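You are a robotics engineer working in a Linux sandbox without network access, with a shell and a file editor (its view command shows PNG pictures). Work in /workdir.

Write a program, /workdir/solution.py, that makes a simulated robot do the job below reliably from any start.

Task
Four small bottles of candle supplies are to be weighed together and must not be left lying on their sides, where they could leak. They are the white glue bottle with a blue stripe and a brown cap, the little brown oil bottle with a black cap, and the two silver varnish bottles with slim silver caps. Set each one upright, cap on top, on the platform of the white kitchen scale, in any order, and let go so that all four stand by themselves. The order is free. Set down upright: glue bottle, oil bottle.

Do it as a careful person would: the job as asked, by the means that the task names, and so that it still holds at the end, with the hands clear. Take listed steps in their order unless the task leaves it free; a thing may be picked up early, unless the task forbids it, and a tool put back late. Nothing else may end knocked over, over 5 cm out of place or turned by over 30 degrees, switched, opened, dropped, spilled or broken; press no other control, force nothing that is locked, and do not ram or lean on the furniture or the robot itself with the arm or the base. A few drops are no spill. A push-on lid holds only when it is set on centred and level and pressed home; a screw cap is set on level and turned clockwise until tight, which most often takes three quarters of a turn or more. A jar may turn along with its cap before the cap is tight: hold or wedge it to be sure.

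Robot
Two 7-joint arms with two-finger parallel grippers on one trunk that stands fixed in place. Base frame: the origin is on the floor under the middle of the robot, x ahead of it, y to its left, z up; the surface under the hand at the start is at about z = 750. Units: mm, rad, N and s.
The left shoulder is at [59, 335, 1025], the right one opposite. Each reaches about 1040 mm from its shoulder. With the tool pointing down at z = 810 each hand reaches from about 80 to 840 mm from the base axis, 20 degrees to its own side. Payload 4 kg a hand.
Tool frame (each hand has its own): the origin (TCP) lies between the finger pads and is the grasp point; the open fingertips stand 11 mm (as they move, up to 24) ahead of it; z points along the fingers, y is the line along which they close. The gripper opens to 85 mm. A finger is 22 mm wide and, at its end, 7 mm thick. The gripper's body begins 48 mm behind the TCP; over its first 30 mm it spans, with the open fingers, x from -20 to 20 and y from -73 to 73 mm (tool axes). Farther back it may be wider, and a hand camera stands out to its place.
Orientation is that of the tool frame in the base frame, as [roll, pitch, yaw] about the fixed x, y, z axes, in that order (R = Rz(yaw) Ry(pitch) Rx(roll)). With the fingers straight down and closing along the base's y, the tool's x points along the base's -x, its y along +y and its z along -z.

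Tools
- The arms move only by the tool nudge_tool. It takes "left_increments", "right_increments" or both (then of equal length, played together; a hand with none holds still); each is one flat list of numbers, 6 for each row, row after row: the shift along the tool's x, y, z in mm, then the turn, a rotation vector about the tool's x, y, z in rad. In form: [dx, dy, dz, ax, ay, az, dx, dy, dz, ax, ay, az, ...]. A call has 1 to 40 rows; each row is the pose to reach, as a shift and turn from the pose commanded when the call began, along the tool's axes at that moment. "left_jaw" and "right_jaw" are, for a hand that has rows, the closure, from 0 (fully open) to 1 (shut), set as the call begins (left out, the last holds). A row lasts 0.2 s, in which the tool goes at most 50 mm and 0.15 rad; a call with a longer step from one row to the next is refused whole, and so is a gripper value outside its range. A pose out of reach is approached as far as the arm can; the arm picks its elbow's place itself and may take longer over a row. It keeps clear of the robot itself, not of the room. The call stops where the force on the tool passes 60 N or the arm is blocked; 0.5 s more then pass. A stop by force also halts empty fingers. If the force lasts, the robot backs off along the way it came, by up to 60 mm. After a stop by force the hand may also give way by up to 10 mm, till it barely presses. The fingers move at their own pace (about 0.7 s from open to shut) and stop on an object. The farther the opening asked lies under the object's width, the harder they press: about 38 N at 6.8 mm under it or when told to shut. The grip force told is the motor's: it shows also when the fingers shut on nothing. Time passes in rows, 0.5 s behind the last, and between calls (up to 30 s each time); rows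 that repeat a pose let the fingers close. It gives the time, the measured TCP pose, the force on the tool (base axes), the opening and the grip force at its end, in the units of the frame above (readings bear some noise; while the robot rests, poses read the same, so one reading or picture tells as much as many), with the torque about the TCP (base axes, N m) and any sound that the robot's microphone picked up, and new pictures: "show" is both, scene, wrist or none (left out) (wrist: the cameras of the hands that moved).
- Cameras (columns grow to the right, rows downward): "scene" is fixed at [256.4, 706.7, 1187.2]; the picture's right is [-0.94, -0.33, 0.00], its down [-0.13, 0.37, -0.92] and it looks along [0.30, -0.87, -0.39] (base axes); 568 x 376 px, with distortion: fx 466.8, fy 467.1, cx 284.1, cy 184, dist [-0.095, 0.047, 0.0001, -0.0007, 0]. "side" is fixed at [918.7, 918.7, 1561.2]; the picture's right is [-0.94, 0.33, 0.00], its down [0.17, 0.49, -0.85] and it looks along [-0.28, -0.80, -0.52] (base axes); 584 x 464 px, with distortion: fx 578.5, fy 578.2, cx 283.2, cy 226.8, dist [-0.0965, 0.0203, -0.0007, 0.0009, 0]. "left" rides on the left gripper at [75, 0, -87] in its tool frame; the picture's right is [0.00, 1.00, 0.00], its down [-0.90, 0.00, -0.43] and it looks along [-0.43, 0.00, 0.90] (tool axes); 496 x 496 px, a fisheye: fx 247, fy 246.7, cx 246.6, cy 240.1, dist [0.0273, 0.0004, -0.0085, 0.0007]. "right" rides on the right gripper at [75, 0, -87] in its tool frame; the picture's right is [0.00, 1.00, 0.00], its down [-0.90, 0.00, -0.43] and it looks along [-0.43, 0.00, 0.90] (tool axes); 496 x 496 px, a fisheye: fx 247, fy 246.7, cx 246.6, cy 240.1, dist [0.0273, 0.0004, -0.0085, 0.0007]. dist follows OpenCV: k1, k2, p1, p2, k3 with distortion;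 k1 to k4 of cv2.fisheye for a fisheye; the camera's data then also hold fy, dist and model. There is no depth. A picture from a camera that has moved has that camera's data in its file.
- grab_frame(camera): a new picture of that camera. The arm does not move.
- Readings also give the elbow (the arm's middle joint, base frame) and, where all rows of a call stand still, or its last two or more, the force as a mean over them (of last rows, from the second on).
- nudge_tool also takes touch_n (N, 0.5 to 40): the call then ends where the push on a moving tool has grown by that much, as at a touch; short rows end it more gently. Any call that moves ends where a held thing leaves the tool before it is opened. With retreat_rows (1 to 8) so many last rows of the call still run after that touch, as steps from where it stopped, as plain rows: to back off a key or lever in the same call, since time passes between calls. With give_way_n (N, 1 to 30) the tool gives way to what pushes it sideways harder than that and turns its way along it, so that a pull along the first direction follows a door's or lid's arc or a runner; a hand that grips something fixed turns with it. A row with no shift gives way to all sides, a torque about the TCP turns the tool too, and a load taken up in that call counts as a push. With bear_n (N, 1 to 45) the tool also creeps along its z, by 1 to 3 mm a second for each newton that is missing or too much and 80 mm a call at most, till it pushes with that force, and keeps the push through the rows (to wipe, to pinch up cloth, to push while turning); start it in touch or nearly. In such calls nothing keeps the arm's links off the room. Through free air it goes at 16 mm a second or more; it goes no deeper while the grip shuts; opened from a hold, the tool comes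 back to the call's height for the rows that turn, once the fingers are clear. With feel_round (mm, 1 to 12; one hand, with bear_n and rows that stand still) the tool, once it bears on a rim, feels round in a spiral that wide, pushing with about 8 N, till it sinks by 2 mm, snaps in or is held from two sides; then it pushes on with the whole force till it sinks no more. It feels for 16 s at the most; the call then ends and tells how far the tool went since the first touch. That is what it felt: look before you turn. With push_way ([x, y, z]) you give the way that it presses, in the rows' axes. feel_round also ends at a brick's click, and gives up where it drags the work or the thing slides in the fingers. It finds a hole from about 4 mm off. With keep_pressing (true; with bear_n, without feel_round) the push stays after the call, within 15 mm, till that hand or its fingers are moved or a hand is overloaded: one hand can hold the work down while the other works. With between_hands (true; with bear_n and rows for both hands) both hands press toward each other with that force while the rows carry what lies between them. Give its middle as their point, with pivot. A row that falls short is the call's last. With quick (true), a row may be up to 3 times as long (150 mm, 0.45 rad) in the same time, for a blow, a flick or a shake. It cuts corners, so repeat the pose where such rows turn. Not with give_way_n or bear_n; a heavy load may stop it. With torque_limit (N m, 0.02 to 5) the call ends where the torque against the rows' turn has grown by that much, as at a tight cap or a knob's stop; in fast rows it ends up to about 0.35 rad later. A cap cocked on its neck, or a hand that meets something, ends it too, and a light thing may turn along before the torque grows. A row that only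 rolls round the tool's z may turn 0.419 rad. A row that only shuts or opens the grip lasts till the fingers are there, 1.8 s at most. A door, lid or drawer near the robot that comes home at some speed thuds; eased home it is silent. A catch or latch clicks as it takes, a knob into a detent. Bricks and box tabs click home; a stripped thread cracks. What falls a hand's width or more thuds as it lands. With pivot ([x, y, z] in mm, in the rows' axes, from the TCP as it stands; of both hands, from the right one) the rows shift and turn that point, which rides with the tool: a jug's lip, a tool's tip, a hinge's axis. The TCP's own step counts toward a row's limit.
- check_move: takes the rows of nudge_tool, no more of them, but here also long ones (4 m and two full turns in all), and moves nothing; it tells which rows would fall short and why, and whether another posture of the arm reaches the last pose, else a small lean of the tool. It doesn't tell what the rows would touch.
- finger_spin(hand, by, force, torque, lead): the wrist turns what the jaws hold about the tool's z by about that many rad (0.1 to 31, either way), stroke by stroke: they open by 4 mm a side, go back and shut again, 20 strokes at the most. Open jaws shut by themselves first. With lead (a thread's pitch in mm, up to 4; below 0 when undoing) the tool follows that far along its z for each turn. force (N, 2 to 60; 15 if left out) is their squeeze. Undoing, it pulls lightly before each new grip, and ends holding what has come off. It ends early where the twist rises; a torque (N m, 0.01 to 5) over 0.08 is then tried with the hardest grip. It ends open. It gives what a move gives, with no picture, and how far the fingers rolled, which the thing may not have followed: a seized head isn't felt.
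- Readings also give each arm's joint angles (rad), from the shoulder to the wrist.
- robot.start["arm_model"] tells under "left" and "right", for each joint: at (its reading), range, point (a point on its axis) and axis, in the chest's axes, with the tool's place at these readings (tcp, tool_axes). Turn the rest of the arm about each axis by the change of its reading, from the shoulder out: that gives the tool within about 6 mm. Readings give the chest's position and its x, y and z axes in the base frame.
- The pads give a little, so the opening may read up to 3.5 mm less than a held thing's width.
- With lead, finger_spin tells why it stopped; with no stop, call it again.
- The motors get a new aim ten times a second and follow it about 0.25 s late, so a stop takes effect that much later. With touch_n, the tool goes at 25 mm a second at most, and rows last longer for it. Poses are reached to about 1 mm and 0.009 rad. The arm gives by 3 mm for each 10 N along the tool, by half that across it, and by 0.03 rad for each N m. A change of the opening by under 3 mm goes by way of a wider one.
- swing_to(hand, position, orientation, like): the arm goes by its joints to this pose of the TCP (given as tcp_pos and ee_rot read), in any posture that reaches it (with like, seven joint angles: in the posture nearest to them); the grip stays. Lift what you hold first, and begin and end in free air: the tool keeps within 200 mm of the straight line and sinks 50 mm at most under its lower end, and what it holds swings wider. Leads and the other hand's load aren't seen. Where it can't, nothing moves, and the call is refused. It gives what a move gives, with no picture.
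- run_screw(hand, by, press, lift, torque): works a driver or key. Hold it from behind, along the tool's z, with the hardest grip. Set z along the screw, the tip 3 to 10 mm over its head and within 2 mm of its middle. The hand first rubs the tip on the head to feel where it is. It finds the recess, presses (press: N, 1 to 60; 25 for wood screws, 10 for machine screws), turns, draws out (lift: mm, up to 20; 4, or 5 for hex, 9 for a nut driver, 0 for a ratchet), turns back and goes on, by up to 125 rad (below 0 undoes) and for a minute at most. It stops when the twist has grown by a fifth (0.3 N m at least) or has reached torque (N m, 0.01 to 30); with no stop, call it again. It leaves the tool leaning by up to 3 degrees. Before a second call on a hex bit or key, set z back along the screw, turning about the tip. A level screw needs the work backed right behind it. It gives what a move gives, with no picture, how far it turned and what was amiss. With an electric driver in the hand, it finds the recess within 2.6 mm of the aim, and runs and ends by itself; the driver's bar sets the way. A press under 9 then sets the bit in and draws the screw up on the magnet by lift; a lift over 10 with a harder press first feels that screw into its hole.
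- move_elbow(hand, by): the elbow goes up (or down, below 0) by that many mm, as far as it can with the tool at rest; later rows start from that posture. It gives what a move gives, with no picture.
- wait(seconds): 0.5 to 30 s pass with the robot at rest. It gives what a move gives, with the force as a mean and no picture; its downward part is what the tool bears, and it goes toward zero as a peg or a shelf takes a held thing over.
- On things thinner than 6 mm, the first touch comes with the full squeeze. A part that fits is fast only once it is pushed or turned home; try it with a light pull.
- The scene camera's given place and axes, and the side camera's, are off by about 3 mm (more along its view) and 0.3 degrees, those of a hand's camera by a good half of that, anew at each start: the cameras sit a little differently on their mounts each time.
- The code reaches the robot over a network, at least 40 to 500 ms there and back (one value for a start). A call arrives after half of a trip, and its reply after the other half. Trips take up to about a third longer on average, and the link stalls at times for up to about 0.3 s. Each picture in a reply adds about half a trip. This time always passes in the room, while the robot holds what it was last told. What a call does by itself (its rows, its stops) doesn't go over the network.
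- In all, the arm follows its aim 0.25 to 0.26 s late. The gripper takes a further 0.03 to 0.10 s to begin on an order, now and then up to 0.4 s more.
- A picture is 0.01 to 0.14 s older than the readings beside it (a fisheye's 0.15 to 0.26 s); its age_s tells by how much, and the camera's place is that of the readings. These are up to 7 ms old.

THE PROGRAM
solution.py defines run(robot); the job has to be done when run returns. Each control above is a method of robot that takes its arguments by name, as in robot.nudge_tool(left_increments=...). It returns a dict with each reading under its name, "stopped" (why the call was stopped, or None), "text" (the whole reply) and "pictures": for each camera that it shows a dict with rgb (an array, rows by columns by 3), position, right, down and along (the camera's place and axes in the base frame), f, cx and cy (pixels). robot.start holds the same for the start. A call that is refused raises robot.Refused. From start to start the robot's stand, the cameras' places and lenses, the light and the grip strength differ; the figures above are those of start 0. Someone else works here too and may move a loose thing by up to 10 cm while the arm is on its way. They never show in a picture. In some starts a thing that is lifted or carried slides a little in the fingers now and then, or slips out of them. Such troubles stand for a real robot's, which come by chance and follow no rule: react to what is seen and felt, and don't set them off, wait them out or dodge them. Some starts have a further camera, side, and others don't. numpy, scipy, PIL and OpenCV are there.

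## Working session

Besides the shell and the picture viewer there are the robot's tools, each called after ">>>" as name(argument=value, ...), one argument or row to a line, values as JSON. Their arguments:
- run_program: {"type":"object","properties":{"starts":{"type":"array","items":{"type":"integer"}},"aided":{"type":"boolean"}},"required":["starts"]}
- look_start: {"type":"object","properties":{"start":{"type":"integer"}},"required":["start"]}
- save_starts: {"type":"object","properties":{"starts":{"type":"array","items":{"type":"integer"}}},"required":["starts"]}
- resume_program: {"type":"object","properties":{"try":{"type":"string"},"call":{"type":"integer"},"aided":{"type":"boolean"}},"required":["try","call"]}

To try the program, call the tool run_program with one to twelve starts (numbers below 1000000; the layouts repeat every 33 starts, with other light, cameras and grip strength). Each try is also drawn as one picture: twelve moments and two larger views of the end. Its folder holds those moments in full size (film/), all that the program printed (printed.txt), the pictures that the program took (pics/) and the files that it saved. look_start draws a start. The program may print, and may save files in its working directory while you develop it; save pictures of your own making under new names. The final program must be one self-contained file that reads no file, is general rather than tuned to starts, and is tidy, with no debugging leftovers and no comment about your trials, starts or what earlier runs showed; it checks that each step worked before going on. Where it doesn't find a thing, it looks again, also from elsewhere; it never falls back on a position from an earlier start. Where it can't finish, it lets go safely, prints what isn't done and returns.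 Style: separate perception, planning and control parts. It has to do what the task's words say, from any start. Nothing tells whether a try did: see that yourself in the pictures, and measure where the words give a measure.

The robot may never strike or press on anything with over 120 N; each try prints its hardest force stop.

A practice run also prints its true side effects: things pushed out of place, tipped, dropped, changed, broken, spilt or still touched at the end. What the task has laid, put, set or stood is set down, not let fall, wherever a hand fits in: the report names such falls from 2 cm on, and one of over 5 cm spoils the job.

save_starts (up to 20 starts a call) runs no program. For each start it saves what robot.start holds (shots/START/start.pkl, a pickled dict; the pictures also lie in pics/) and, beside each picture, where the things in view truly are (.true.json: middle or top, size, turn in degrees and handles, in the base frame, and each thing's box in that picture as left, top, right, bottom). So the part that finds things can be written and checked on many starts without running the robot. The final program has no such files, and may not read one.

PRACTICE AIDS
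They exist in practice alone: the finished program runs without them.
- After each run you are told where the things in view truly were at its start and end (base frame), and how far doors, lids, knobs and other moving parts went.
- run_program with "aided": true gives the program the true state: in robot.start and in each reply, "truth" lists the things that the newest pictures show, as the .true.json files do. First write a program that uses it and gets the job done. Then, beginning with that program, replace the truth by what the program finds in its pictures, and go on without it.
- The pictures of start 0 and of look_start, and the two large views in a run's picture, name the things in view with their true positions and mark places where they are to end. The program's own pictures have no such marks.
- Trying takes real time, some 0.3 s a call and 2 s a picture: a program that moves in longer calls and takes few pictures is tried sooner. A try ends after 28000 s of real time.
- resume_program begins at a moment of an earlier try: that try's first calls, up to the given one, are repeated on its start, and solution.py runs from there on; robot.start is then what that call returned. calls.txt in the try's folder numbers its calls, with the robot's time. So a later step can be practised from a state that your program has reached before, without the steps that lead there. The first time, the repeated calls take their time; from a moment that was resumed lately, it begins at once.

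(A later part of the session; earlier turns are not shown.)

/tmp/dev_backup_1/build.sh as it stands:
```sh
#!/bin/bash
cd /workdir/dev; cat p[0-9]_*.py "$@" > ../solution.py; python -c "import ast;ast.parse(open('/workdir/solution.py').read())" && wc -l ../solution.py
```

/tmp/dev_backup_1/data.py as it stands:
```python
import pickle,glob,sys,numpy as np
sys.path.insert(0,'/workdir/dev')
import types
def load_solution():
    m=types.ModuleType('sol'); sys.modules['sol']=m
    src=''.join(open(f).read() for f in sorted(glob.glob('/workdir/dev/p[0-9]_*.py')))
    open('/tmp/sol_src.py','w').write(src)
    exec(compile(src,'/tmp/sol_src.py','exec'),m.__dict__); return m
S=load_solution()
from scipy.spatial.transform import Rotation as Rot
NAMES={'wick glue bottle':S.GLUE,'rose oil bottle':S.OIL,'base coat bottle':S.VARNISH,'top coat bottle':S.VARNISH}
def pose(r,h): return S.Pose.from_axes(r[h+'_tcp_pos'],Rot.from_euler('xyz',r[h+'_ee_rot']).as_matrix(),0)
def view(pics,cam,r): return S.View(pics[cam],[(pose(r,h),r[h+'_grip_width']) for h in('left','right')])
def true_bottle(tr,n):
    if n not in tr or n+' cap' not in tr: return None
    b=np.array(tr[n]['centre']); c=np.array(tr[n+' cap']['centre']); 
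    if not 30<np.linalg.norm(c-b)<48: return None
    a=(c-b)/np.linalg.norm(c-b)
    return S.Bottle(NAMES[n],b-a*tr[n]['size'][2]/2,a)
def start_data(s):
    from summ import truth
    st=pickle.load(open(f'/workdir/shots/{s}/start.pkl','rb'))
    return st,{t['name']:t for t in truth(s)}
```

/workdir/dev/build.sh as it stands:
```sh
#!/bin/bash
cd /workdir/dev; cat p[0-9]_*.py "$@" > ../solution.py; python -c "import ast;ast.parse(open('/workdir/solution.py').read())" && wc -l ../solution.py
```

```bash
cd /workdir && cat dev/p3_find.py dev/p4_plan.py
```

```text
def lattice(xs, ys, z, origin=(0.0, 0.0), yaw=0.0):
    """A level grid of points."""
    return np.array([*origin[:2], z]) + xs[:, None, None] * level(yaw) + ys[:, None] * level(yaw + np.pi / 2)


def disc(radius):
    return cv2.getStructuringElement(cv2.MORPH_ELLIPSE, (2 * round(radius) + 1,) * 2)


def scale_face_match(view, yaw):
    """The place where the scale's front part, turned by yaw, best matches the view, and how well."""
    xs, ys = np.arange(-127.0, -72, 2), np.arange(-76.0, 77, 2)
    face, flat = lattice(xs, ys, 0.0), Scale(np.zeros(3), 0.0)
    button = np.linalg.norm(face[..., :2] - Scale.BUTTON, axis=-1) < Scale.BUTTON_RADIUS
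    inside_display = flat.beyond(face, Scale.DISPLAY)
    template = blurred(-(button + 0.15 * (inside_display < 0) + 0.2 * (inside_display < -5)).astype(np.float32), 1.0)
    span = np.arange(-400.0, 400, 2)
    grid = lattice(span, span, TABLE_Z + Scale.THICKNESS, view.position, yaw)
    match = cv2.matchTemplate(view.sample(view.colour[..., 0], grid), template, cv2.TM_CCOEFF_NORMED)
    whole = cv2.erode(view.sees(grid).astype(np.uint8), np.ones(template.shape, np.uint8), anchor=(0, 0))
    match *= whole[:match.shape[0], :match.shape[1]]
    corner = np.unravel_index(np.argmax(match), match.shape)
    return float(match[corner]), Scale(grid[corner] - xs[0] * level(yaw) - ys[0] * level(yaw + np.pi / 2), yaw)


def fit_scale(views, scale):
    """Settle the scale's place on the edges of its display, its button and its front."""
    (near, far), (right, left) = Scale.DISPLAY
    (front, _), (_, side) = Scale.BODY
    lines = [((x, right + 3), (x, left - 3)) for x in (near, far)] + [((front, 15 - side), (front, side - 15))]
    lines += [((near + 3, y), (far - 3, y)) for y in (right, left)]
    turn = np.linspace(0, 2 * np.pi, 12, endpoint=False)
    rim, along_rim = Scale.BUTTON + Scale.BUTTON_RADIUS * level(turn)[:, :2], level(turn + np.pi / 2)[:, :2]
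    points = np.vstack([np.linspace(*line, 12) for line in lines] + [rim])
    tangents = np.vstack([np.tile(unit(np.subtract(b, a)), (12, 1)) for a, b in lines] + [along_rim])

    def score(guesses, grain):
        axes = np.stack([level(guesses[:, 2]), level(guesses[:, 2] + np.pi / 2)], 1)
        display = np.column_stack([guesses[:, :2], np.full(len(guesses), scale.centre[2])])
        placed = display[:, None] + (points - [far, 0]) @ axes
        return np.mean([view.edge_support(placed, tangents @ axes, grain)[0].mean(1) for view in views], 0)

    (x, y, yaw), _ = climb(score, [*scale.point(far, 0)[:2], scale.yaw], [1.5, 1.5, 0.05])
    return Scale(np.array([x, y, scale.centre[2]]) - far * level(yaw), yaw)


def find_scale(views):
    """The scale, or None."""
    matches = [scale_face_match(view, yaw) for view in views for yaw in np.arange(-48, 49, 8) * DEG]
    score, scale = max(matches, key=lambda match: match[0])
    return fit_scale(views, scale) if score > 0.74 else None


class Ground:
    """What a look over the table tells of it: where it is bare, and how high things may stand."""
    CELL = 2.5
    XS, YS = np.arange(150, 1100, CELL), np.arange(-750, 750, CELL)
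    TABLE_THINGS, BENCH_THINGS = 30.0, 110.0

    def __init__(self, views):
        self.cells = lattice(self.XS, self.YS, TABLE_Z)
        self.eyes = [view.position for view in views]
        self.bare = np.any([self._bare_in(view) for view in views], 0)
        table = np.zeros(self.bare.shape, np.uint8)
        if self.bare.any():
            cv2.fillConvexPoly(table, cv2.convexHull(cv2.findNonZero(self.bare.astype(np.uint8))), 1)
        self.off_table = self.CELL * cv2.distanceTransform(1 - table, cv2.DIST_L2, 3)
        self.bench = self.off_table * (self.XS[:, None] > np.average(self.XS, weights=table.sum(1) + 1e-9))
        self.cluttered = cv2.erode((table & ~self.bare).astype(np.uint8), disc(1)) > 0

    def _bare_in(self, view):
        """The large smooth regions that are as bright as the largest."""
        smooth = (view.sample(view.strength, self.cells)[..., 0] < EDGE) & view.sees(self.cells)
        _, labels = cv2.connectedComponents(smooth.astype(np.uint8), connectivity=4)
        sizes = np.bincount(labels[smooth], minlength=labels.max() + 1)
        brightness = np.bincount(labels.ravel(), view.sample(view.colour, self.cells)[..., 0].ravel()) / (sizes + 1e-6)
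        return ((sizes * self.CELL ** 2 > 15000) & (abs(brightness - brightness[sizes.argmax()]) < 0.15))[labels]

    def index(self, points):
        cell = np.round((points[..., :2] - [self.XS[0], self.YS[0]]) / self.CELL).astype(int)
        return np.clip(cell[..., 0], 0, len(self.XS) - 1), np.clip(cell[..., 1], 0, len(self.YS) - 1)

    def footprint(self, points, margin):
        mask = np.zeros(self.bare.shape, np.uint8)
        mask[self.index(points)] = 1
        cv2.fillConvexPoly(mask, cv2.convexHull(cv2.findNonZero(mask)), 1)
        return cv2.dilate(mask, disc(margin / self.CELL)) > 0

    def explain(self, bottle):
        """Take a bottle that has been found, and the table that it hid, out of the clutter."""
        eye = min(self.eyes, key=lambda eye: np.linalg.norm(eye - bottle.middle))
        rays = bottle.surface() - eye
        self.cluttered &= ~self.footprint(eye + rays * (TABLE_Z - eye[2]) / rays[:, 2:], 7.5)

    def heights(self, scale, bottles):
        """A map of the height that is safe to pass, with these bottles in their places.

        The crowded bench behind the table counts as a wall, but for a hollow round the scale.
        """
        off_scale = scale.beyond(self.cells, Scale.BODY)
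        bench = np.minimum(15.0 * (self.bench - 7), Scale.THICKNESS + 2.0 * np.maximum(off_scale - 15, 0))
        rise = np.maximum(np.clip(bench, 0, self.BENCH_THINGS), self.TABLE_THINGS * self.cluttered)
        near_button = np.linalg.norm((self.cells - scale.point(*Scale.BUTTON))[..., :2], axis=-1) < 20
        heights = np.where(off_scale < 3, scale.centre[2] + 4.0 * near_button, TABLE_Z + rise)
        for bottle in bottles:
            points = bottle.surface()
            heights = np.maximum(heights, self.footprint(points, 5.0) * points[:, 2].max())
        return heights


def resting(kind, guesses, standing, surface):
    """Feet and axes of a bottle that rests on a surface, for guesses (x, y of its middle, heading)."""
    axes = np.tile(UP, (len(guesses), 1)) if standing else level(guesses[:, 2])
    height = surface + (kind.length / 2 if standing else kind.radius)
    return np.column_stack([guesses[:, :2], np.full(len(guesses), height)]) - kind.length / 2 * axes, axes


def settle_bottle(views, kind, guess, standing, surface):
    """The resting bottle near a guess, with its score.

    Each view is fitted by itself, as the cameras differ by some mm; the nearer ones count more.
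    """
    def bottle_at(place):
        feet, axes = resting(kind, np.array([place], float), standing, surface)
        return Bottle(kind, feet[0], axes[0])

    fits, weights = [[*guess, 0.0]], [1e-3]
    for view in views:
        seen = view.sees(bottle_at(guess).surface()).mean()
        if seen > 0.6:
            place, _ = climb(lambda guesses, grain: outline_score(
                view, kind, *resting(kind, guesses, standing, surface), grain), guess, [3.0, 3.0, 0.12], count=120)
            fits.append([*place, evidence(view, bottle_at(place))])
            weights.append((300 * seen / np.linalg.norm(bottle_at(place).middle - view.position)) ** 3)
    fits = np.array(fits)
    place = np.average(fits[:, :3], 0, weights * np.maximum(fits[:, 3], 0.01) ** 2)
    agrees = np.linalg.norm(fits[:, :2] - place[:2], axis=1) < 9
    return replace(bottle_at(place), score=float(np.average(fits[:, 3] * agrees, 0, weights)))


def busy_places(views, places):
    """Those places of a lattice where every view that sees them shows some thing."""
    busy, seen = np.ones(places.shape[:2], bool), np.zeros(places.shape[:2], bool)
    for view in views:
        edges = (view.sample(cv2.dilate(view.strength, disc(2)), places) > EDGE).astype(np.uint8)
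        sees = view.sees(places)
        busy &= (cv2.morphologyEx(edges, cv2.MORPH_CLOSE, disc(4)) > 0) | ~sees
        seen |= sees
    return busy & seen


def bottle_candidates(views, kind, standing, surface, region):
    """Likely poses of a bottle on a surface; region(places) tells where its middle may be."""
    height = surface + (kind.length / 2 if standing else kind.radius)
    places = lattice(Ground.XS[::2], Ground.YS[::2], height)
    places = places[busy_places(views, places) & region(places)]
    if not len(places):
        return []
    headings = [0.0] if standing else np.arange(0, 360, 15) * DEG
    guesses = np.array([(x, y, heading) for x, y, _ in places for heading in headings])
    scores = np.zeros(len(guesses))
    for view in views:
        in_view = np.flatnonzero(view.sees(places).repeat(len(headings)))
        for first in range(0, len(in_view), 1000):
            part = in_view[first:first + 1000]
            score = outline_score(view, kind, *resting(kind, guesses[part], standing, surface), COARSE)
            scores[part] = np.maximum(scores[part], score)
    found = []
    while len(found) < 6 + len(places) // 250 and scores.max() > 0.2:
        guess = guesses[scores.argmax()]
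        found.append(settle_bottle(views, kind, guess, standing, surface))
        alike = (np.linalg.norm(guesses[:, :2] - guess[:2], axis=1) < 14) & (np.cos(guesses[:, 2] - guess[2]) > 0.7)
        scores[alike] = 0
    return [bottle for bottle in found if bottle.score > BELIEVED]


def overlap(one, other):
    heights = np.linspace(0.15, 0.85, 8)[:, None]
    mine, its = (bottle.at(heights * bottle.kind.length) for bottle in (one, other))
    return np.linalg.norm((mine[:, None] - its)[..., :2], axis=-1).min() < 16


def best_set(candidates, chosen):
    """Add to the chosen the best candidates that don't overlap, no more of a kind than there are."""
    chosen = list(chosen)
    for bottle in sorted(candidates, key=lambda bottle: -bottle.score):
        is_spare = sum(other.kind is bottle.kind for other in chosen) >= bottle.kind.count
        if not is_spare and not any(overlap(bottle, other) for other in chosen):
            chosen.append(bottle)
    return chosen


def find_bottles(views, ground, scale):
    """The bottles on the table and the scale; if some are missing, also those on the bench close by."""
    def on_scale(places):
        return scale.beyond(places, Scale.BODY) < 0

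    def on_table(places):
        return ground.off_table[ground.index(places)] == 0

    def on_bench(places):
        is_near = on_table(places - [60, 0, 0]) | (scale.beyond(places, Scale.BODY) < 80)
        return is_near & ~on_table(places) & ~on_scale(places)

    def candidates(surface, region):
        return [bottle for kind, standing in product(KINDS, (False, True))
                for bottle in bottle_candidates(views, kind, standing, surface, region)]

    bottles = best_set(candidates(scale.centre[2], on_scale) + candidates(TABLE_Z, on_table), [])
    if len(bottles) < BOTTLE_COUNT:
        strays = [bottle for bottle in candidates(TABLE_Z, on_bench) if bottle.score > 1.3 * BELIEVED]
        bottles = best_set(strays, bottles)
    return bottles


def find_again(view, scale, bottle, others):
    """The bottle as a close view shows it, in any posture near the place where it was thought to be, or None."""
    def nearby(places):
        return np.linalg.norm((places - bottle.middle)[..., :2], axis=-1) < 45

    surface = scale.centre[2] if scale.beyond(bottle.middle, Scale.BODY) < 0 else TABLE_Z
    candidates = [found for standing in (False, True)
                  for found in bottle_candidates([view], bottle.kind, standing, surface, nearby)]
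    return next(iter(best_set(candidates, others)[len(others):]), None)


def find_held(view, pose, expected):
    """How the bottle sits in the hand, in the tool's frame; it can slide and turn between the pads."""
    kind, pads = expected.kind, np.array([0.0, 0.0, 12.0])

    def in_tool(guesses):
        height, across, lean = guesses.T
        return pads - height[:, None] * lean_axis(lean) + across[:, None] * lean_axis(lean + np.pi / 2), lean_axis(lean)

    from_foot = pads - expected.foot
    usual = np.array([from_foot @ expected.axis, -from_foot @ lean_axis(expected.lean + np.pi / 2), expected.lean])

    def score(guesses, grain):
        feet, axes = in_tool(guesses)
        change = (((guesses - usual) / [35, 15, 35 * DEG]) ** 2).sum(1)
        return outline_score(view, kind, pose.place(feet), axes @ pose.axes.T, grain) - 0.2 * change / (2 + change)

    guesses = np.array(list(product(np.arange(8, kind.length, 4), np.arange(-12, 13, 4),
                                    expected.lean + np.arange(-60, 61, 6) * DEG)))
    starts = [usual, guesses[np.argsort(-score(guesses, COARSE))[:12]]]
    best, support = max((climb(score, start, [3, 2, 4 * DEG]) for start in starts), key=lambda fit: fit[1])
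    feet, axes = in_tool(best[None])
    return Bottle(kind, feet[0], axes[0], support)


# ======================================================================================
# Planning
# ======================================================================================

# Places for the feet on the platform, the back row first; the last ones serve if others are taken.
SLOTS = ((25, -42), (25, 42), (-35, -42), (-35, 42), (25, 0), (-35, 0), (-5, -45), (-5, 45), (-5, 0),
         (45, -45), (45, 45), (45, 0), (-45, -47), (-45, 47), (-45, 0))
SLOT_SPACING = 45.0
STAGE = (-205.0, 0.0, 20.0)  # before the scale: where a carried bottle is looked at
GATE = (-100.0, 0.0, 15.0)   # the way onto the platform leads over the display, wide of the button


def shoulder(hand):
    return SHOULDER * [1, SIDE[hand], 1]


def bearing(hand, point):
    offset = point - shoulder(hand)
    return np.arctan2(offset[1], offset[0])


def wrist(pose):
    return pose.at - WRIST_TO_TCP * pose.axes[:, 2]


def overreaches(hand, pose):
    """Whether the arm, with its elbow up, would be stretched or its wrist bent to the limit."""
    span = np.linalg.norm(wrist(pose) - shoulder(hand))
    if span > UPPER_ARM + FOREARM - 13:
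        return True
    out = unit(wrist(pose) - shoulder(hand))
    bend = np.arccos(np.clip((FOREARM ** 2 + span ** 2 - UPPER_ARM ** 2) / (2 * FOREARM * span), -1, 1))
    forearm = np.cos(bend) * out - np.sin(bend) * unit(UP - out[2] * out)
    return np.arccos(forearm @ pose.axes[:, 2]) > 1.95


def reachable(hand, pose):
    twist = SIDE[hand] * (pose.yaw - bearing(hand, wrist(pose)))
    is_cramped = np.linalg.norm(wrist(pose) - shoulder(hand)) < 250
    return 8 * DEG < twist < 345 * DEG and not is_cramped and not overreaches(hand, pose)


def drawn_in(hand, pose):
    """The pose, drawn level toward the shoulder as far as is needed to reach it."""
    for _ in range(50):
        if not overreaches(hand, pose):
            break
        pose = pose.shifted(-5 * level(bearing(hand, wrist(pose))))
    return pose


def camera_pose(position, yaw, pitch):
    pose = Pose(np.array(position, float), yaw, pitch)
    return pose.shifted(-pose.axes @ CAMERA_IN_TOOL)


def table_look(hand, variant=0):
    x, y, z, yaw = ((560, 170, 1050, 0), (460, 320, 1050, 25), (630, 130, 1050, 0))[variant % 3]
    return camera_pose([x, SIDE[hand] * y, z], SIDE[hand] * yaw * DEG, 0.0)


def scale_look(hand, scale):
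    position = scale.point(-185, SIDE[hand] * 140, 235)
    return camera_pose(position, bearing(hand, position) + SIDE[hand] * 15 * DEG, 20 * DEG)


def watch_pose(hand, scale):
    """The free hand looks across the platform from the side, with its camera on top."""
    return camera_pose(scale.point(-75, SIDE[hand] * 225, 250), SIDE[hand] * 108 * DEG, -45 * DEG)


def standby_pose(hand, scale):
    return watch_pose(hand, scale).shifted([-70, SIDE[hand] * 80, 140])


def grip_of(kind, lean, height):
    """A bottle in the tool's frame, gripped at this lean with the fingertips just above its table."""
    over_table = 3.0 + fingertip(0) * np.cos(lean) + PAD_HALF_WIDTH * abs(np.sin(lean))
    foot = (kind.radius - over_table) * lean_axis(lean + np.pi / 2) - (height + 17 * np.sin(lean)) * lean_axis(lean)
    return Bottle(kind, foot, lean_axis(lean))


def pose_for(held, foot, yaw, standing):
    """The tool pose in which the held bottle stands on this foot, or lies with its cap toward yaw."""
    pose = Pose(np.array(foot, float), yaw, standing * np.pi / 2 - held.lean)
    return pose.shifted(-pose.axes @ held.foot)


def lying_pose(hand, held, foot, heading):
    return pose_for(held, foot, wrapped(heading, bearing(hand, foot) + SIDE[hand] * np.pi), False)


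def standing_poses(hand, held, foot):
    return [pose_for(held, foot, bearing(hand, foot) + SIDE[hand] * turn * DEG, True) for turn in (10, 25, 40, 60)]


def release_opening(kind):
    return 2 * kind.radius + 20


def between(start, goal, step, turn_step):
    """Evenly spaced poses after start, up to the goal."""
    distance, turn = start.gap(goal)
    count = int(np.ceil(max(distance / step, turn / turn_step, 1)))
    return [start.toward(goal, (i + 1) / count) for i in range(count)]


@dataclass
class Grasp:
    hand: str
    pose: Pose
    held: Bottle
    width: float    # of the fingers on the bottle
    opening: float  # of the fingers on their way to it
    put: Pose       # where the hand takes the bottle: on the platform, or else to lie better on the table
    to_scale: bool

    @property
    def look(self):
        """From here the hand's camera has the whole bottle in view."""
        pitch = np.clip(self.pose.pitch, -25 * DEG, 25 * DEG)
        pose = camera_pose(self.pose.carry(self.held).middle, self.pose.yaw, pitch)
        return pose.shifted(-200 * pose.axes @ CAMERA_AXIS)


class Planner:
    """Plans for one bottle among the things round it."""

    def __init__(self, ground, scale, others):
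        self.ground, self.scale, self.others = ground, scale, others
        self.heights, self.without_bottles = ground.heights(scale, others), ground.heights(scale, [])

    def intrusion(self, points):
        """How deep points reach into what is there (below 0: how far they clear it)."""
        return self.heights[self.ground.index(points)] - points[:, 2]

    def hand_intrusion(self, pose, opening):
        return self.intrusion(pose.place(hand_points(round(opening))))

    def fouls_bench(self, pose, opening):
        """Whether more of the hand than its fingertips would be among the things on the bench."""
        points = pose.place(hand_points(round(opening)))
        points = points[points[:, 2] > TABLE_Z + Ground.TABLE_THINGS]
        return (self.without_bottles[self.ground.index(points)] > points[:, 2]).any()

    def route(self, hand, start, goals, opening, margin, held=None):
        """A way through the goals that rises wherever the hand or its load would not clear things.

        It also clears what looked bare, as a loose thing may have been put there since.
        """
        poses = [start]
        for goal in goals:
            poses += [drawn_in(hand, pose) for pose in between(poses[-1], goal, 12.0, 0.06)[:-1]] + [goal]
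        body = np.vstack([hand_points(round(opening))] + ([held.surface()] if held else []))
        placed = np.array([pose.place(body) for pose in poses])
        heights = np.maximum(self.heights[self.ground.index(placed)], TABLE_Z + Ground.TABLE_THINGS)
        needed = ((heights - placed[..., 2]).max(1) + margin).clip(0)
        apart = abs(np.subtract.outer(*[np.arange(len(poses))] * 2))
        lifts = (needed - 6.0 * np.maximum(apart - 2, 0)).max(1)
        raised = [pose.shifted(lift * UP) for pose, lift in zip(poses, lifts)]
        return raised[:-1:2] + raised[-1:]

    def over_scale(self, put, held, place):
        """The pose turned like put, with the bottle's foot at a place given in the scale's axes."""
        return put.shifted(self.scale.point(*place) - put.carry(held).foot)

    def put_on_scale(self, hand, held, clearance):
        """The pose that stands the bottle on the first free slot that the hand fits at, or None.

        A clearance below 0 lets the fingertips meet the platform just before the bottle does.
        """
        for slot in SLOTS:
            foot = self.scale.point(*slot)
            if any(np.linalg.norm((other.middle - foot)[:2]) < SLOT_SPACING for other in self.others):
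                continue
            for pose in standing_poses(hand, held, foot):
                if (reachable(hand, pose) and self.intrusion(pose.carry(held).surface()).max() < 1
                        and self.hand_intrusion(pose, release_opening(held.kind)).max() < -clearance):
                    return pose
        return None

    def put_on_table(self, hand, held, near):
        """The pose that lays or stands the bottle on a free spot, handy for a new grip, or None."""
        free = (self.heights == TABLE_Z) & (self.ground.off_table == 0)
        room = self.ground.CELL * cv2.distanceTransform(free.astype(np.uint8), cv2.DIST_L2, 3)
        spots = self.ground.cells[::8, ::8][room[::8, ::8] > 58]
        for spot in spots[np.argsort(np.linalg.norm(spots - near, axis=1))]:
            headings = SIDE[hand] * np.array([90, 135]) * DEG
            feet = spot + held.kind.radius * UP - held.kind.length / 2 * level(headings)
            poses = [lying_pose(hand, held, foot, heading) for foot, heading in zip(feet, headings)]
            for pose in poses + standing_poses(hand, held, spot):
                if reachable(hand, pose) and self.hand_intrusion(pose, release_opening(held.kind)).max() < 6:
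                    return pose
        return None

    def grasps(self, bottle):
        """Ways to take the bottle, the best first.

        A lean near 45 degrees suits both picking and standing it up. Where no such lean is in reach,
        a steeper grip serves to lay the bottle another way round.
        """
        kind, options = bottle.kind, []
        for hand, lean, shift, gap in product(SIDE, range(-45, 56, 5), (0, 7, -7, -14, 30), (13, 7)):
            held = grip_of(kind, lean * DEG, kind.grip_height + shift)
            width, to_scale = kind.width_at(kind.grip_height + shift), lean >= 30
            if bottle.standing:
                poses = standing_poses(hand, held, bottle.foot) if to_scale else []
            else:
                poses = [lying_pose(hand, held, bottle.foot, np.arctan2(bottle.axis[1], bottle.axis[0]))]
            for pose in poses:
                if not reachable(hand, pose) or self.fouls_bench(pose, width + 2 * gap):
                    continue
                crowding = sum(self.hand_intrusion(pose, opening).clip(0).sum() for opening in (width, width + 2 * gap))
                cost = (crowding + (abs(lean - 45) if to_scale else 100 + abs(lean))
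                        + 2 * abs(shift) + 3 * (13 - gap) + 30 * (hand != self.worker(bottle)))
                options.append((cost, hand, pose, held, width, width + 2 * gap, to_scale))
        for _, hand, pose, held, width, opening, to_scale in sorted(options, key=lambda option: option[0]):
            put = self.put_on_scale(hand, held, 8.0) if to_scale else self.put_on_table(hand, held, bottle.middle)
            grasp = Grasp(hand, pose, held, width, opening, put, to_scale)
            if put and reachable(hand, grasp.look):
                yield grasp

    @staticmethod
    def worker(bottle):
        """The hand on the side that the cap points to, which has the shorter turn to make."""
        return "left" if (bottle.middle + 600 * bottle.axis)[1] > 0 else "right"
```

```bash
cd /workdir && cat dev/p5_control.py dev/p6_task.py
```

```text
# ======================================================================================
# Control
# ======================================================================================

class Trouble(Exception):
    """A step didn't work out."""


class Arms:
    """Moves the hands through poses in the base frame and keeps their newest readings."""
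    ROWS_PER_CALL = 24  # keeps a call's whole turn under half a revolution
    TURN_STEP = 0.125

    def __init__(self, robot):
        self.robot = robot
        self.pose, self.opening = {}, {}
        self.jaw = dict.fromkeys(SIDE, 0.0)
        self._note(robot.start, dict.fromkeys(SIDE, 0.0))

    def _note(self, reply, yaws):
        for hand in SIDE:
            axes = Rotation.from_euler("xyz", reply[f"{hand}_ee_rot"]).as_matrix()
            self.pose[hand] = Pose.from_axes(reply[f"{hand}_tcp_pos"], axes, yaws[hand])
            self.opening[hand] = float(np.clip(reply[f"{hand}_grip_width"], 0, FULL_OPENING))

    def _rows(self, hand, poses):
        now = self.pose[hand]
        rows = [[*(pose.at - now.at) @ now.axes, *Rotation.from_matrix(now.axes.T @ pose.axes).as_rotvec()]
                for pose in poses]
        return {f"{hand}_increments": [float(number) for row in rows for number in row]}

    def _nudge(self, hand, poses, **options):
        yaws = {side: pose.yaw for side, pose in self.pose.items()} | {hand: poses[len(poses) // 2].yaw}
        try:
            reply = self.robot.nudge_tool(**self._rows(hand, poses), **{f"{hand}_jaw": self.jaw[hand]}, **options)
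        except self.robot.Refused as refusal:
            raise Trouble(f"a move was refused: {refusal}") from refusal
        self._note(reply, yaws)
        return reply["stopped"]

    def _follow(self, hand, path, step, tolerance, **options):
        """Run along the path; returns why the robot stopped, or None at its end."""
        poses = [self.pose[hand]]
        for goal in path:
            poses += between(poses[-1], goal, step, self.TURN_STEP)
        for first in range(1, len(poses), self.ROWS_PER_CALL):
            stopped = self._nudge(hand, poses[first:first + self.ROWS_PER_CALL], **options)
            if stopped:
                return stopped
        distance, turn = self.pose[hand].gap(path[-1])
        if distance > tolerance or turn > 0.08:
            raise Trouble(f"the {hand} hand fell short by {distance:.0f} mm and {turn:.2f} rad")
        return None

    def move(self, hand, path, step=40.0):
        """Go along the path through free air."""
        stopped = self._follow(hand, path, step, tolerance=12.0)
        if stopped:
            raise Trouble(f"the {hand} hand was {stopped}")

    def feel(self, hand, path, force, step):
        """Go slowly along the path until the hand meets something; returns whether it did."""
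        return self._follow(hand, path, step, tolerance=6.0, touch_n=force) is not None

    def aim_fingers(self, hand, opening):
        """The fingers go to this opening as the hand's next move begins."""
        self.jaw[hand] = float(1 - opening / FULL_OPENING)

    def set_fingers(self, hand, opening):
        self.aim_fingers(hand, opening)
        self._nudge(hand, [self.pose[hand]] * 4)

    def holds(self, hand):
        return self.jaw[hand] == 1 and self.opening[hand] > 8

    def can_follow(self, hand, path):
        try:
            return f"{hand} hand would fall short" not in self.robot.check_move(**self._rows(hand, path))
        except self.robot.Refused:
            return False

    def look(self, hand):
        picture = self.robot.grab_frame(camera=hand)["pictures"][hand]
        return View(picture, [(self.pose[side], self.opening[side]) for side in SIDE])


# ======================================================================================
# The task
# ======================================================================================

class Job:
    """Looks, moves what isn't in place yet, and looks again; any trouble leads to a fresh look."""
    ROUNDS = 16
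    UPRIGHT = 4 * DEG         # a tilt that needs no correcting
    SELF_RIGHTING = 12 * DEG  # a tilt from which a bottle settles on its foot

    def __init__(self, robot):
        self.arms = Arms(robot)
        self.scale = self.ground = None
        self.bottles = []  # all that are known, but for the one being moved
        self.held = None   # that one, in the tool's frame
        self.begun = []    # where picks have been begun

    def run(self):
        for _ in range(self.ROUNDS):
            try:
                self.survey()
                if not sum(self.transfer(bottle) for bottle in self.waiting()):
                    break
            except Trouble as trouble:
                print(f"Looking again, since {trouble}.")
                self.let_go()
        self.withdraw()
        missing = self.missing()
        print(f"Not done: no {', no '.join(missing)} was seen standing on the scale." if missing
              else "All four bottles stand on the scale.")

    def missing(self):
        """The names of the bottles that don't stand on the platform yet."""
        done = [bottle.kind for bottle in self.bottles if self.scale.carries(bottle)]
        return [kind.name for kind in KINDS for _ in range(kind.count - done.count(kind))]

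    def waiting(self):
        """The bottles still to be moved: first those that lie on the scale, last those that gave trouble."""
        def rank(bottle):
            return self.failures(bottle), self.scale.beyond(bottle.middle, Scale.BODY) > 0, bottle.middle[1]

        return sorted((bottle for bottle in self.bottles if not self.scale.carries(bottle)), key=rank)

    def failures(self, bottle):
        return sum(np.linalg.norm(bottle.middle - place) < 12 for place in self.begun)

    def others(self, bottle):
        return [other for other in self.bottles if other is not bottle]

    def planner(self):
        return Planner(self.ground, self.scale, self.bottles)

    def travel(self, hand, goal, opening=4.0):
        """Take an empty hand to a pose, over whatever is known to be in the way."""
        self.arms.aim_fingers(hand, opening)
        start = self.arms.pose[hand]
        distance, turn = start.gap(goal)
        if distance > 4 or turn > 0.03:
            widest = max(opening, self.arms.opening[hand])
            way = self.planner().route(hand, start, [goal], widest, 25.0) if self.scale else []
            self.arms.move(hand, way + [goal])

    # ---- looking ----

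    def look_with_both(self, pose_of):
        for hand in sorted(SIDE, key=lambda hand: -SIDE[hand] * (pose_of(hand).at - self.arms.pose[hand].at)[1]):
            self.travel(hand, pose_of(hand))
        return [self.arms.look(hand) for hand in SIDE]

    def survey(self):
        """Find the scale and the bottles; while any of them isn't seen, look from other places too."""
        table_views, scale_views, scale = [], [], None
        for variant in range(3):
            table_views += self.look_with_both(lambda hand: table_look(hand, variant))
            scale = scale or find_scale(table_views[-2:]) or (self.scale if variant else None)
            if not scale:
                continue
            self.scale, self.ground = scale, Ground(table_views)
            if not scale_views:
                scale_views = self.look_with_both(lambda hand: scale_look(hand, scale))
                self.scale = scale = find_scale(scale_views) or scale
            self.bottles = find_bottles(table_views + scale_views, self.ground, scale)
            for bottle in self.bottles:
                self.ground.explain(bottle)
            if len(self.bottles) == BOTTLE_COUNT:
                return
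        if not scale:
            raise Trouble("the scale wasn't found")

    def look_closely(self, grasp, bottle):
        """The bottle as the hand sees it from above, just before the grasp."""
        self.travel(grasp.hand, grasp.look, FULL_OPENING)
        others = self.others(bottle)
        seen = find_again(self.arms.look(grasp.hand), self.scale, bottle, others)
        if not seen:
            self.begun.append(bottle.middle)
            raise Trouble(f"the {bottle.kind.name} isn't where it was")
        self.bottles = others + [seen]
        return seen

    def look_at_held(self, hand):
        """Bring the bottle's place in the hand up to date; returns the free hand's view."""
        if not self.arms.holds(hand):
            raise Trouble(f"the {self.held.kind.name} has left the fingers")
        view = self.arms.look(OTHER[hand])
        held = find_held(view, self.arms.pose[hand], self.held)
        if held.score < 0.2:
            raise Trouble(f"the {held.kind.name} can't be made out in the hand")
        self.held = held
        return view

    # ---- moving a bottle ----

    def transfer(self, bottle):
        """Stand one bottle on the scale, or lay it handier; returns whether there was a way to take it."""
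        for _ in range(3):
            grasp = self.choose_grasp(bottle)
            if not grasp:
                print(f"No safe way to take the {bottle.kind.name} as it lies.")
                return False
            believed, bottle = bottle, self.look_closely(grasp, bottle)
            if bottle.matches(believed):
                break
        else:
            raise Trouble(f"the looks at the {bottle.kind.name} don't agree")
        hand = grasp.hand
        self.pick(grasp, bottle)
        if grasp.to_scale:
            self.carry(hand, [self.planner().over_scale(grasp.put, self.held, STAGE)])
            self.stand_on_scale(hand)
        else:
            self.set_on_table(hand, grasp.put)
        return True

    def choose_grasp(self, bottle):
        """The best grasp that the robot confirms it reaches; another one where some have failed."""
        grasps = list(islice(Planner(self.ground, self.scale, self.others(bottle)).grasps(bottle), 40))
        skip = min(5 * self.failures(bottle), len(grasps) // 2)
        for grasp in grasps[skip:]:
            self.travel(OTHER[grasp.hand], standby_pose(OTHER[grasp.hand], self.scale))
            way = [self.arms.pose[grasp.hand]]
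            for goal in (grasp.look, grasp.pose, grasp.put):
                way += [drawn_in(grasp.hand, pose) for pose in between(way[-1], goal, 150.0, 0.5)]
            if self.arms.can_follow(grasp.hand, way[1:]):
                return grasp
        return None

    def pick(self, grasp, bottle):
        """Feel down to the bottle, grip it and lift it a little."""
        hand, arms = grasp.hand, self.arms
        self.begun.append(bottle.middle)
        turn = 0.0 if bottle.standing else np.cross(grasp.pose.carry(grasp.held).axis, bottle.axis)[2]
        pose = pose_for(grasp.held, bottle.foot, grasp.pose.yaw + turn, bottle.standing)
        approach = -45 * pose.axes[:, 2] if bottle.standing else 35 * UP
        arms.aim_fingers(hand, grasp.opening)
        if arms.feel(hand, [pose.shifted(approach), pose], 6.0, 8.0) and arms.pose[hand].gap(pose)[0] > 4:
            raise Trouble(f"the fingers met something on their way to the {bottle.kind.name}")
        arms.set_fingers(hand, 0.0)
        if abs(arms.opening[hand] - grasp.width) > 5:
            arms.set_fingers(hand, grasp.opening)
            raise Trouble(f"the fingers didn't close on the {bottle.kind.name}")
        self.bottles, self.held = self.others(bottle), grasp.held
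        arms.move(hand, [pose.shifted(22 * UP)], 12.0)

    def carry(self, hand, goals):
        """Take the held bottle through the goals, low over what lies between."""
        if self.arms.holds(hand):
            way = self.planner().route(hand, self.arms.pose[hand], goals, self.arms.opening[hand], 8.0, self.held)
            self.arms.move(hand, way, 30.0)
        if not self.arms.holds(hand):
            raise Trouble(f"the {self.held.kind.name} has left the fingers")

    def lower(self, hand, put):
        """Go down past the pose until the bottle meets what is under it."""
        if not self.arms.feel(hand, [put.shifted(-15 * UP)], 3.0, 2.0):
            raise Trouble(f"nothing took the {self.held.kind.name}'s weight")

    def release(self, hand, away):
        """Open the fingers and draw them away; returns the bottle as it was left."""
        left = self.arms.pose[hand].carry(self.held)
        self.arms.set_fingers(hand, release_opening(self.held.kind))
        self.held = None
        self.arms.move(hand, [self.arms.pose[hand].shifted(away)], 15.0)
        return left

    def stand_on_scale(self, hand):
        """Set the held bottle down under the free hand's camera; let go only once it is down and upright."""
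        arms, watcher = self.arms, OTHER[hand]
        self.travel(watcher, watch_pose(watcher, self.scale))
        scale = find_scale([self.look_at_held(hand)])
        if scale and np.linalg.norm(scale.centre - self.scale.centre) > 12:
            raise Trouble("the scale has been moved")
        for attempt in range(4):
            planner = self.planner()
            put = planner.put_on_scale(hand, self.held, clearance=-3.0)
            if not put:
                raise Trouble(f"the {self.held.kind.name} sits too far askew in the hand")
            way = [arms.pose[hand].shifted(8 * UP)] if attempt else [planner.over_scale(put, self.held, GATE)]
            self.carry(hand, way + [put.shifted(12 * UP)])
            self.lower(hand, put)
            self.look_at_held(hand)
            bottle = arms.pose[hand].carry(self.held)
            is_down = bottle.foot[2] - self.scale.centre[2] < 8 and self.scale.carries(bottle)
            if is_down and bottle.tilt < (self.UPRIGHT if attempt < 2 else self.SELF_RIGHTING):
                break
        else:
            raise Trouble(f"the {self.held.kind.name} doesn't come down upright")
        left = self.release(hand, -80 * arms.pose[hand].axes[:, 2])
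        stood = settle_bottle([arms.look(watcher)], left.kind, [*left.foot[:2], 0], True, self.scale.centre[2])
        self.bottles.append(stood)
        if stood.score < BELIEVED or not self.scale.carries(stood):
            raise Trouble(f"the {left.kind.name} isn't seen standing")

    def set_on_table(self, hand, put):
        self.carry(hand, [put.shifted(15 * UP)])
        self.lower(hand, put)
        standing = put.carry(self.held).standing
        self.bottles.append(self.release(hand, -80 * put.axes[:, 2] if standing else 60 * UP))

    # ---- getting out of trouble ----

    def let_go(self):
        """Put down what a hand still holds, and lift the hands off the work."""
        for hand in SIDE:
            for step in (self.put_back, self.put_down_here, self.rise):
                try:
                    step(hand)
                except Trouble as trouble:
                    print(f"While letting go, {trouble}.")
        self.held = None

    def put_back(self, hand):
        if self.arms.holds(hand):
            put = self.planner().put_on_table(hand, self.held, self.scale.point(*STAGE))
            if put:
                self.set_on_table(hand, put)

    def put_down_here(self, hand):
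        if self.arms.holds(hand):
            self.arms.feel(hand, [self.arms.pose[hand].shifted(-150 * UP)], 3.0, 4.0)
            self.arms.set_fingers(hand, release_opening(self.held.kind))

    def rise(self, hand):
        pose = self.arms.pose[hand]
        if pose.at[2] < TABLE_Z + 130:
            self.arms.move(hand, [pose.shifted(70 * UP - 40 * pose.axes[:, 2])], 15.0)

    def withdraw(self):
        for hand in SIDE:
            try:
                self.travel(hand, table_look(hand))
            except Trouble as trouble:
                print(f"While drawing back, {trouble}.")


def run(robot):
    Job(robot).run()
```

```bash
cd /workdir && cat dev/t28.py && cat dev/tail.py && cat dev/scr1.py dev/scr2.py dev/drop1.py && cat pr.sh
```

```text
from data import *
R=pickle.load(open('/tmp/surveys.pkl','rb')); K={k.name:k for k in S.KINDS}
def desc(g): return 'none' if g is None else '%s%d/h%d/o%d%s'%(g.hand[0],round(g.held.lean/S.DEG),round(-g.held.foot@g.held.axis-17*np.sin(g.held.lean)),g.opening,'' if g.to_scale else 'R')
for n,sc,g,bs in R:
    g.cells=S.lattice(g.XS,g.YS,S.TABLE_Z)
    bs=sorted([S.Bottle(K[k],f,a,s) for k,f,a,s in bs],key=lambda b:b.middle[1])
    print(n[4:],[desc(next(S.Planner(g,sc,bs[i+1:]).grasps(b),None)) for i,b in enumerate(bs)])
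n,sc,g,bs=R[6]; n,sc,g,bs=R[7]
for k in S.KINDS:
  for x in(640,655,670,685):
    row=[]
    for h in range(-180,180,30):
        a=S.level(h*S.DEG); b=S.Bottle(k,np.array([x,-170,750+k.radius])-a*k.length/2,a)
        row.append('-' if b.surface()[:,0].max()>716 else desc(next(S.Planner(g,sc,[]).grasps(b),None)).split('/o')[0])
    print(k.name[:4],x,' '.join(r.ljust(8) for r in row))


# ---- dev tail ----
import pickle as _pickle, time as _time, traceback as _tb
_run = run
_NAMES={'wick glue bottle':GLUE,'rose oil bottle':OIL,'base coat bottle':VARNISH,'top coat bottle':VARNISH}
class _Proxy:
    def __init__(s,robot):
        s._r=robot; s.Refused=robot.Refused; s.start=robot.start; s.log=[]; s.truth={}; s.fresh=set(); s.last=robot.start; s.n=0; s._note(robot.start)
    def _note(s,r):
        for t in r.get('truth',[]):
            if 'bottle' in t['name'] or 'pan' in t['name']: s.truth[t['name']]=t
    def __getattr__(s,name):
        f=getattr(s._r,name)
        def call(**kw):
            r=f(**kw); s.n+=1; s._note(r)
            if name=='nudge_tool':
                s.last=r
                if r['stopped'] and 'changed by as much' not in r['stopped']: print('   STOP',s.n,r['stopped'][:150])
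            if name=='check_move' and any('short' in k for k in r): print('   CHECK',s.n,r['text'][:260].replace('\n',' '))
            if name=='grab_frame': s.log.append((s.n,_tb.extract_stack()[-3].name,r['pictures'],{k:v for k,v in s.last.items() if k not in('pictures','truth')},{t['name']:t for t in r.get('truth',[])},dict(s.truth),s.job.held and (s.job.held.kind.name,s.job.held.foot,s.job.held.axis)))
            return r
        return call
    def true(s,b):
        out=[]
        for n,k in _NAMES.items():
            if k is b.kind and n in s.truth and n+' cap' in s.truth:
                c=np.array(s.truth[n]['centre']); a=unit(np.array(s.truth[n+' cap']['centre'])-c)
                out.append(Bottle(k,c-a*s.truth[n]['size'][2]/2,a,s.truth[n]['tilt']))
        return min(out,key=lambda t:np.linalg.norm(t.middle-b.middle)) if out else None
    def show(s,tag,b):
        t=s.true(b); e='' if t is None else 'err %s %.1f true tilt %s'%(np.round(b.foot-t.foot).astype(int),np.degrees(np.arccos(np.clip(b.axis@t.axis,-1,1))),t.score)
        print('  %d %s %s %.2f %s tilt %.0f'%(s.n,tag,b.kind.name[:4],b.score,np.round(b.foot).astype(int),b.tilt/DEG),e)
def _instrument(p):
    def wrap(name,after):
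        f=getattr(Job,name)
        def g(self,*a,**k):
            r=f(self,*a,**k); after(self,r,*a); return r
        setattr(Job,name,g)
    def survey(j,r):
        print('  %d survey t=%.0f scale'%(p.n,p.last['time']),np.round(j.scale.centre),round(j.scale.yaw/DEG,1),[(b.kind.name[0],round(b.score,2),'S' if b.standing else 'L',*map(int,b.middle[:2])) for b in j.bottles])
    wrap('survey',survey)
    wrap('look_closely',lambda j,r,h,b:p.show('close',r))
    wrap('look_at_held',lambda j,r,h:p.show('held w%.1f'%j.arms.opening[h],j.arms.pose[h].carry(j.held)))
    wrap('stand_on_scale',lambda j,r,h:p.show('stood',j.bottles[-1]))
    wrap('choose_grasp',lambda j,g,b:g and print('  %d grasp'%p.n,b.kind.name[:4],g.hand,'lean %.0f yaw %.0f roll %.0f h %.0f w %.0f open %.0f put yaw %.0f'%(g.held.lean/DEG,g.pose.yaw/DEG,g.pose.roll/DEG,-g.held.foot@g.held.axis-17*np.sin(g.held.lean),g.width,g.opening,g.put.yaw/DEG),g.to_scale))
def _before(job,p): pass
def run(robot):
    p=_Proxy(robot)
    if not hasattr(Job,'_plain'): Job._plain=dict(Job.__dict__)
    for k,v in Job._plain.items():
        if callable(v) and not k.startswith('__'): setattr(Job,k,v)
    _instrument(p)
    try:
        p.job=Job(p); _before(p.job,p); p.job.run()
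    except Exception: _tb.print_exc(file=__import__('sys').stdout)
    print('time',p.last['time'],'calls',p.n,'pics',len(p.log))
    _pickle.dump(p.log,open('log.pkl','wb'))
    print('END'+' '*3000)

def _lay(job,bottle,x,y,heading,standing,surface,rng):
    others=[o for o in job.bottles if o is not bottle]; P=Planner(job.ground,job.scale,others); k=bottle.kind
    for hand in rng.permutation(list(SIDE)):
      for lean in ([45,40,35] if standing else [0,15,-15,30,-30,45,-45]):
        held=grip_of(k,lean*DEG,k.grip_height)
        pose=lying_pose(hand,held,bottle.foot,np.arctan2(bottle.axis[1],bottle.axis[0]))
        if standing: put=standing_poses(hand,held,np.array([x,y,surface]))[1]
        else: put=lying_pose(hand,held,np.array([x,y,surface+k.radius])-k.length/2*level(heading),heading)
        g=Grasp(str(hand),pose,held,2*k.radius,2*k.radius+26,put,False)
        if not(reachable(hand,pose) and reachable(hand,put) and reachable(hand,g.look)): continue
        if P.hand_intrusion(put,release_opening(k)).max()>0 or P.intrusion(put.carry(held).surface()).max()>2 or P.hand_intrusion(pose,g.opening).max()>3: continue
        job.travel(OTHER[hand],standby_pose(OTHER[hand],job.scale))
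        way=[job.arms.pose[hand]]
        for goal in (g.look,g.pose,g.put): way+=[drawn_in(hand,q) for q in between(way[-1],goal,150,.5)]
        if not job.arms.can_follow(g.hand,way[1:]): continue
        job.pick(g,job.look_closely(g,bottle)); job.set_on_table(g.hand,put)
        print('  SCRAMBLED',k.name,int(x),int(y),int(heading/DEG),standing,surface,hand,lean); return True
    return False
def _before(job,p):
    rng=np.random.default_rng(int(p.start['left_tcp_pos'][2]*10+p.start['right_tcp_pos'][0]*10))
    job.survey(); c=job.scale.centre
    for bottle in [job.bottles[i] for i in rng.permutation(4)[:3]]:
        for t in range(40):
            mode=rng.choice(['lie','stand','scale'],p=[.6,.2,.2]) if t%8==0 else mode
            if mode=='scale': x,y,z=c[0]+rng.uniform(-90,20),c[1]+rng.uniform(-20,40),c[2]
            else: x,y,z=c[0]+rng.uniform(-400,-170),c[1]+rng.uniform(-380,330),750.
            try:
                if _lay(job,bottle,x,y,rng.uniform(-np.pi,np.pi),mode=='stand',z,rng): break
            except Trouble as e:
                print('  scramble trouble',e); job.let_go(); job.begun=[]; return
    job.begun=[]; print('  ---- scrambled at call',p.n)

# stale belief: after the first survey the robot itself lays the first bottle elsewhere, but the job keeps the old picture
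def _stale(job,p):
    rng=np.random.default_rng(int(p.start['left_tcp_pos'][2]*10+p.start['right_tcp_pos'][0]*10))
    job.survey(); old=list(job.bottles); ground=job.ground
    for bottle in [job.bottles[i] for i in rng.permutation(4)[:2]]:
        for t in range(60):
            d=rng.uniform(15,100)*level(rng.uniform(-np.pi,np.pi)); x,y,_=bottle.middle+d
            heading=np.arctan2(bottle.axis[1],bottle.axis[0])+rng.uniform(-.6,.6)
            try:
                if _lay(job,bottle,x,y,heading,False,750.,rng): break
            except Trouble as e:
                print('  scramble trouble',e); job.let_go(); job.begun=[]; return
    job.begun=[]; print('  ---- moved at call',p.n)
    real=job.survey
    def once():
        job.look_with_both(table_look); job.bottles=old; job.ground=ground; job.survey=real
    job.survey=once
_before=_stale

# forced slip-outs of the glue bottle on its usual way; it is laid back after each
def _drop(job,hand,goals,share):
    arms=job.arms
    way=job.planner().route(hand,arms.pose[hand],goals,arms.opening[hand],8.0,job.held)
    k=max(1,min(len(way)-1,int(share*len(way))))
    arms.move(hand,way[:k],30.0)
    at=arms.pose[hand].carry(job.held)
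    arms.aim_fingers(hand,arms.opening[hand]+10)
    arms._follow(hand,way[k:k+3],30.0,1e9)
    arms.set_fingers(hand,0.0)
    return at
def _drops(job,p):
    rng=np.random.default_rng(int(p.start['left_tcp_pos'][2]*10+p.start['right_tcp_pos'][0]*10))
    job.survey(); home=[b for b in job.bottles if b.kind is GLUE][0]
    for share in rng.permutation([.25,.4,.55,.7,.85])+rng.uniform(-.07,.07,5):
        try:
            b=[b for b in job.bottles if b.kind is GLUE][0]; job.begun=[]
            g=job.choose_grasp(b); job.pick(g,job.look_closely(g,b))
            at=_drop(job,g.hand,job.way_to_stage(g) if hasattr(job,'way_to_stage') else [job.planner().over_scale(g.put,job.held,STAGE)],share)
            job.let_go(); job.survey()
            b=[b for b in job.bottles if b.kind is GLUE][0]
            print('  DROP %.2f from'%share,np.round(at.middle),'tilt %.0f'%(at.tilt/DEG),'-> ',np.round(b.middle),'standing' if b.standing else 'heading %.0f'%(np.arctan2(b.axis[1],b.axis[0])/DEG))
            if b.standing or not _lay(job,b,*home.middle[:2],np.arctan2(home.axis[1],home.axis[0]),False,750.,rng): print('  not laid back'); break
            job.survey()
        except (Trouble,IndexError) as e:
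            print('  drop trouble',repr(e)); job.let_go(); break
    job.begun=[]; print('  ---- drops end at call',p.n)
_before=_drops
#!/bin/bash
for d in /workdir/runs/$1*; do echo "== $(basename $d)"; sed 's/ *$//' $d/printed.txt | grep -v '^END' | cut -c1-${2:-200}; done
```

```bash
cd /workdir && sed -i 's/15.0 \* (self.bench - 7)/15.0 * (self.bench - 11)/' dev/p3_find.py && dev/build.sh && cd dev && time python t28.py
```

```text
1264 ../solution.py
start18 ['r35/h32/o58', 'r45/h26/o56', 'r45/h27/o49', 'r45/h19/o56']
start19 ['r-25/h62/o55R', 'r45/h26/o56', 'r45/h27/o49', 'r45/h26/o56']
start20 ['r30/h32/o58', 'r45/h26/o56', 'r45/h27/o49', 'r45/h33/o56']
start21 ['r30/h32/o58', 'r45/h26/o56', 'r45/h27/o49', 'r50/h33/o56']
start22 ['r30/h32/o58', 'r45/h26/o56', 'r45/h27/o49', 'r45/h33/o56']
start9 ['r15/h62/o55R', 'r45/h33/o56', 'r45/h27/o49', 'r45/h56/o43']
start27 ['r35/h32/o58', 'r45/h26/o56', 'r45/h27/o49', 'r45/h26/o56']
start28 ['r30/h39/o58', 'r45/h26/o56', 'r45/h27/o49', 'r45/h26/o56']
start29 ['r35/h32/o58', 'r45/h26/o56', 'r45/h27/o49', 'r50/h33/o56']
start30 ['r35/h32/o58', 'r45/h26/o56', 'r45/h27/o49', 'r55/h33/o56']
start31 ['r35/h32/o58', 'r45/h26/o56', 'r45/h27/o49', 'r45/h26/o56']
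start32 ['r30/h39/o58', 'r45/h26/o56', 'r45/h27/o49', 'r45/h26/o56']
start40 ['r30/h32/o58', 'r45/h26/o56', 'r45/h27/o49', 'r45/h26/o56']
start41 ['r30/h39/o58', 'r45/h26/o56', 'r45/h27/o49', 'r45/h33/o56']
start42 ['r35/h25/o58', 'r45/h33/o56', 'r45/h27/o49', 'r45/h56/o43']
start43 ['r35/h32/o58', 'r45/h26/o56', 'r45/h27/o49', 'r45/h26/o56']
start45 ['r35/h25/o58', 'r45/h26/o56', 'r55/h34/o49', 'r45/h56/o43']
start46 ['r30/h39/o58', 'r45/h26/o56', 'r45/h27/o49', 'r45/h26/o56']
start47 ['r35/h32/o58', 'r45/h26/o56', 'r45/h27/o49', 'r55/h33/o56']
start48 ['r35/h32/o58', 'r45/h26/o56', 'r45/h34/o49', 'r45/h56/o43']
start49 ['r30/h32/o58', 'r45/h26/o56', 'r45/h27/o49', 'r45/h26/o56']
start50 ['r35/h32/o58', 'r45/h26/o56', 'r45/h27/o49', 'r45/h26/o56']
start51 ['r30/h39/o58', 'r45/h26/o56', 'r45/h27/o49', 'r45/h26/o56']
glue 640 r45/h32  r45/h32  r45/h32  r45/h32  r0/h32   r0/h32   r0/h32   r-5/h32  r0/h32   l45/h32  l45/h32  l45/h32 
glue 655 r45/h32  r45/h32  r45/h32  none     r-5/h32  r0/h32   r0/h32   r-5/h32  r-5/h32  none     l45/h32  l45/h32 
glue 670 r45/h32  r45/h32  r45/h39  none     r-40/h32 r0/h32   r0/h32   r0/h32   r-40/h32 none     l45/h39  l45/h32 
glue 685 -        -        -        none     -        -        -        -        -        none     -        -       
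oil  640 r45/h27  r45/h27  r45/h27  r45/h27  r0/h27   r0/h27   r0/h27   r-5/h27  r0/h27   l45/h27  l45/h27  l45/h27 
oil  655 r45/h27  r45/h27  r45/h27  none     r-5/h27  r0/h27   r0/h27   r-5/h27  r-5/h27  none     l45/h27  l45/h27 
oil  670 r45/h27  r45/h27  r45/h34  none     r-30/h27 r0/h27   r0/h27   r0/h27   r-30/h27 none     l45/h34  l45/h27 
oil  685 -        -        r55/h57  none     r-40/h13 -        -        -        r-40/h13 none     l55/h57  -       
varn 640 r45/h26  r45/h26  r45/h26  r45/h26  r0/h26   r0/h26   r0/h26   r-5/h26  r0/h26   l45/h26  l45/h26  l45/h26 
varn 655 r45/h26  r45/h26  r45/h26  none     r0/h26   r0/h26   r0/h26   r-5/h26  r0/h26   l45/h56  l45/h26  l45/h26 
varn 670 r45/h26  r45/h26  r45/h33  none     r-35/h26 r0/h26   r0/h26   r0/h26   r-35/h26 none     l45/h33  l45/h26 
varn 685 -        -        -        none     r-40/h12 -        -        -        r-40/h12 none     -        -       
real	0m55.711s
user	0m52.750s
sys	0m2.081s
```

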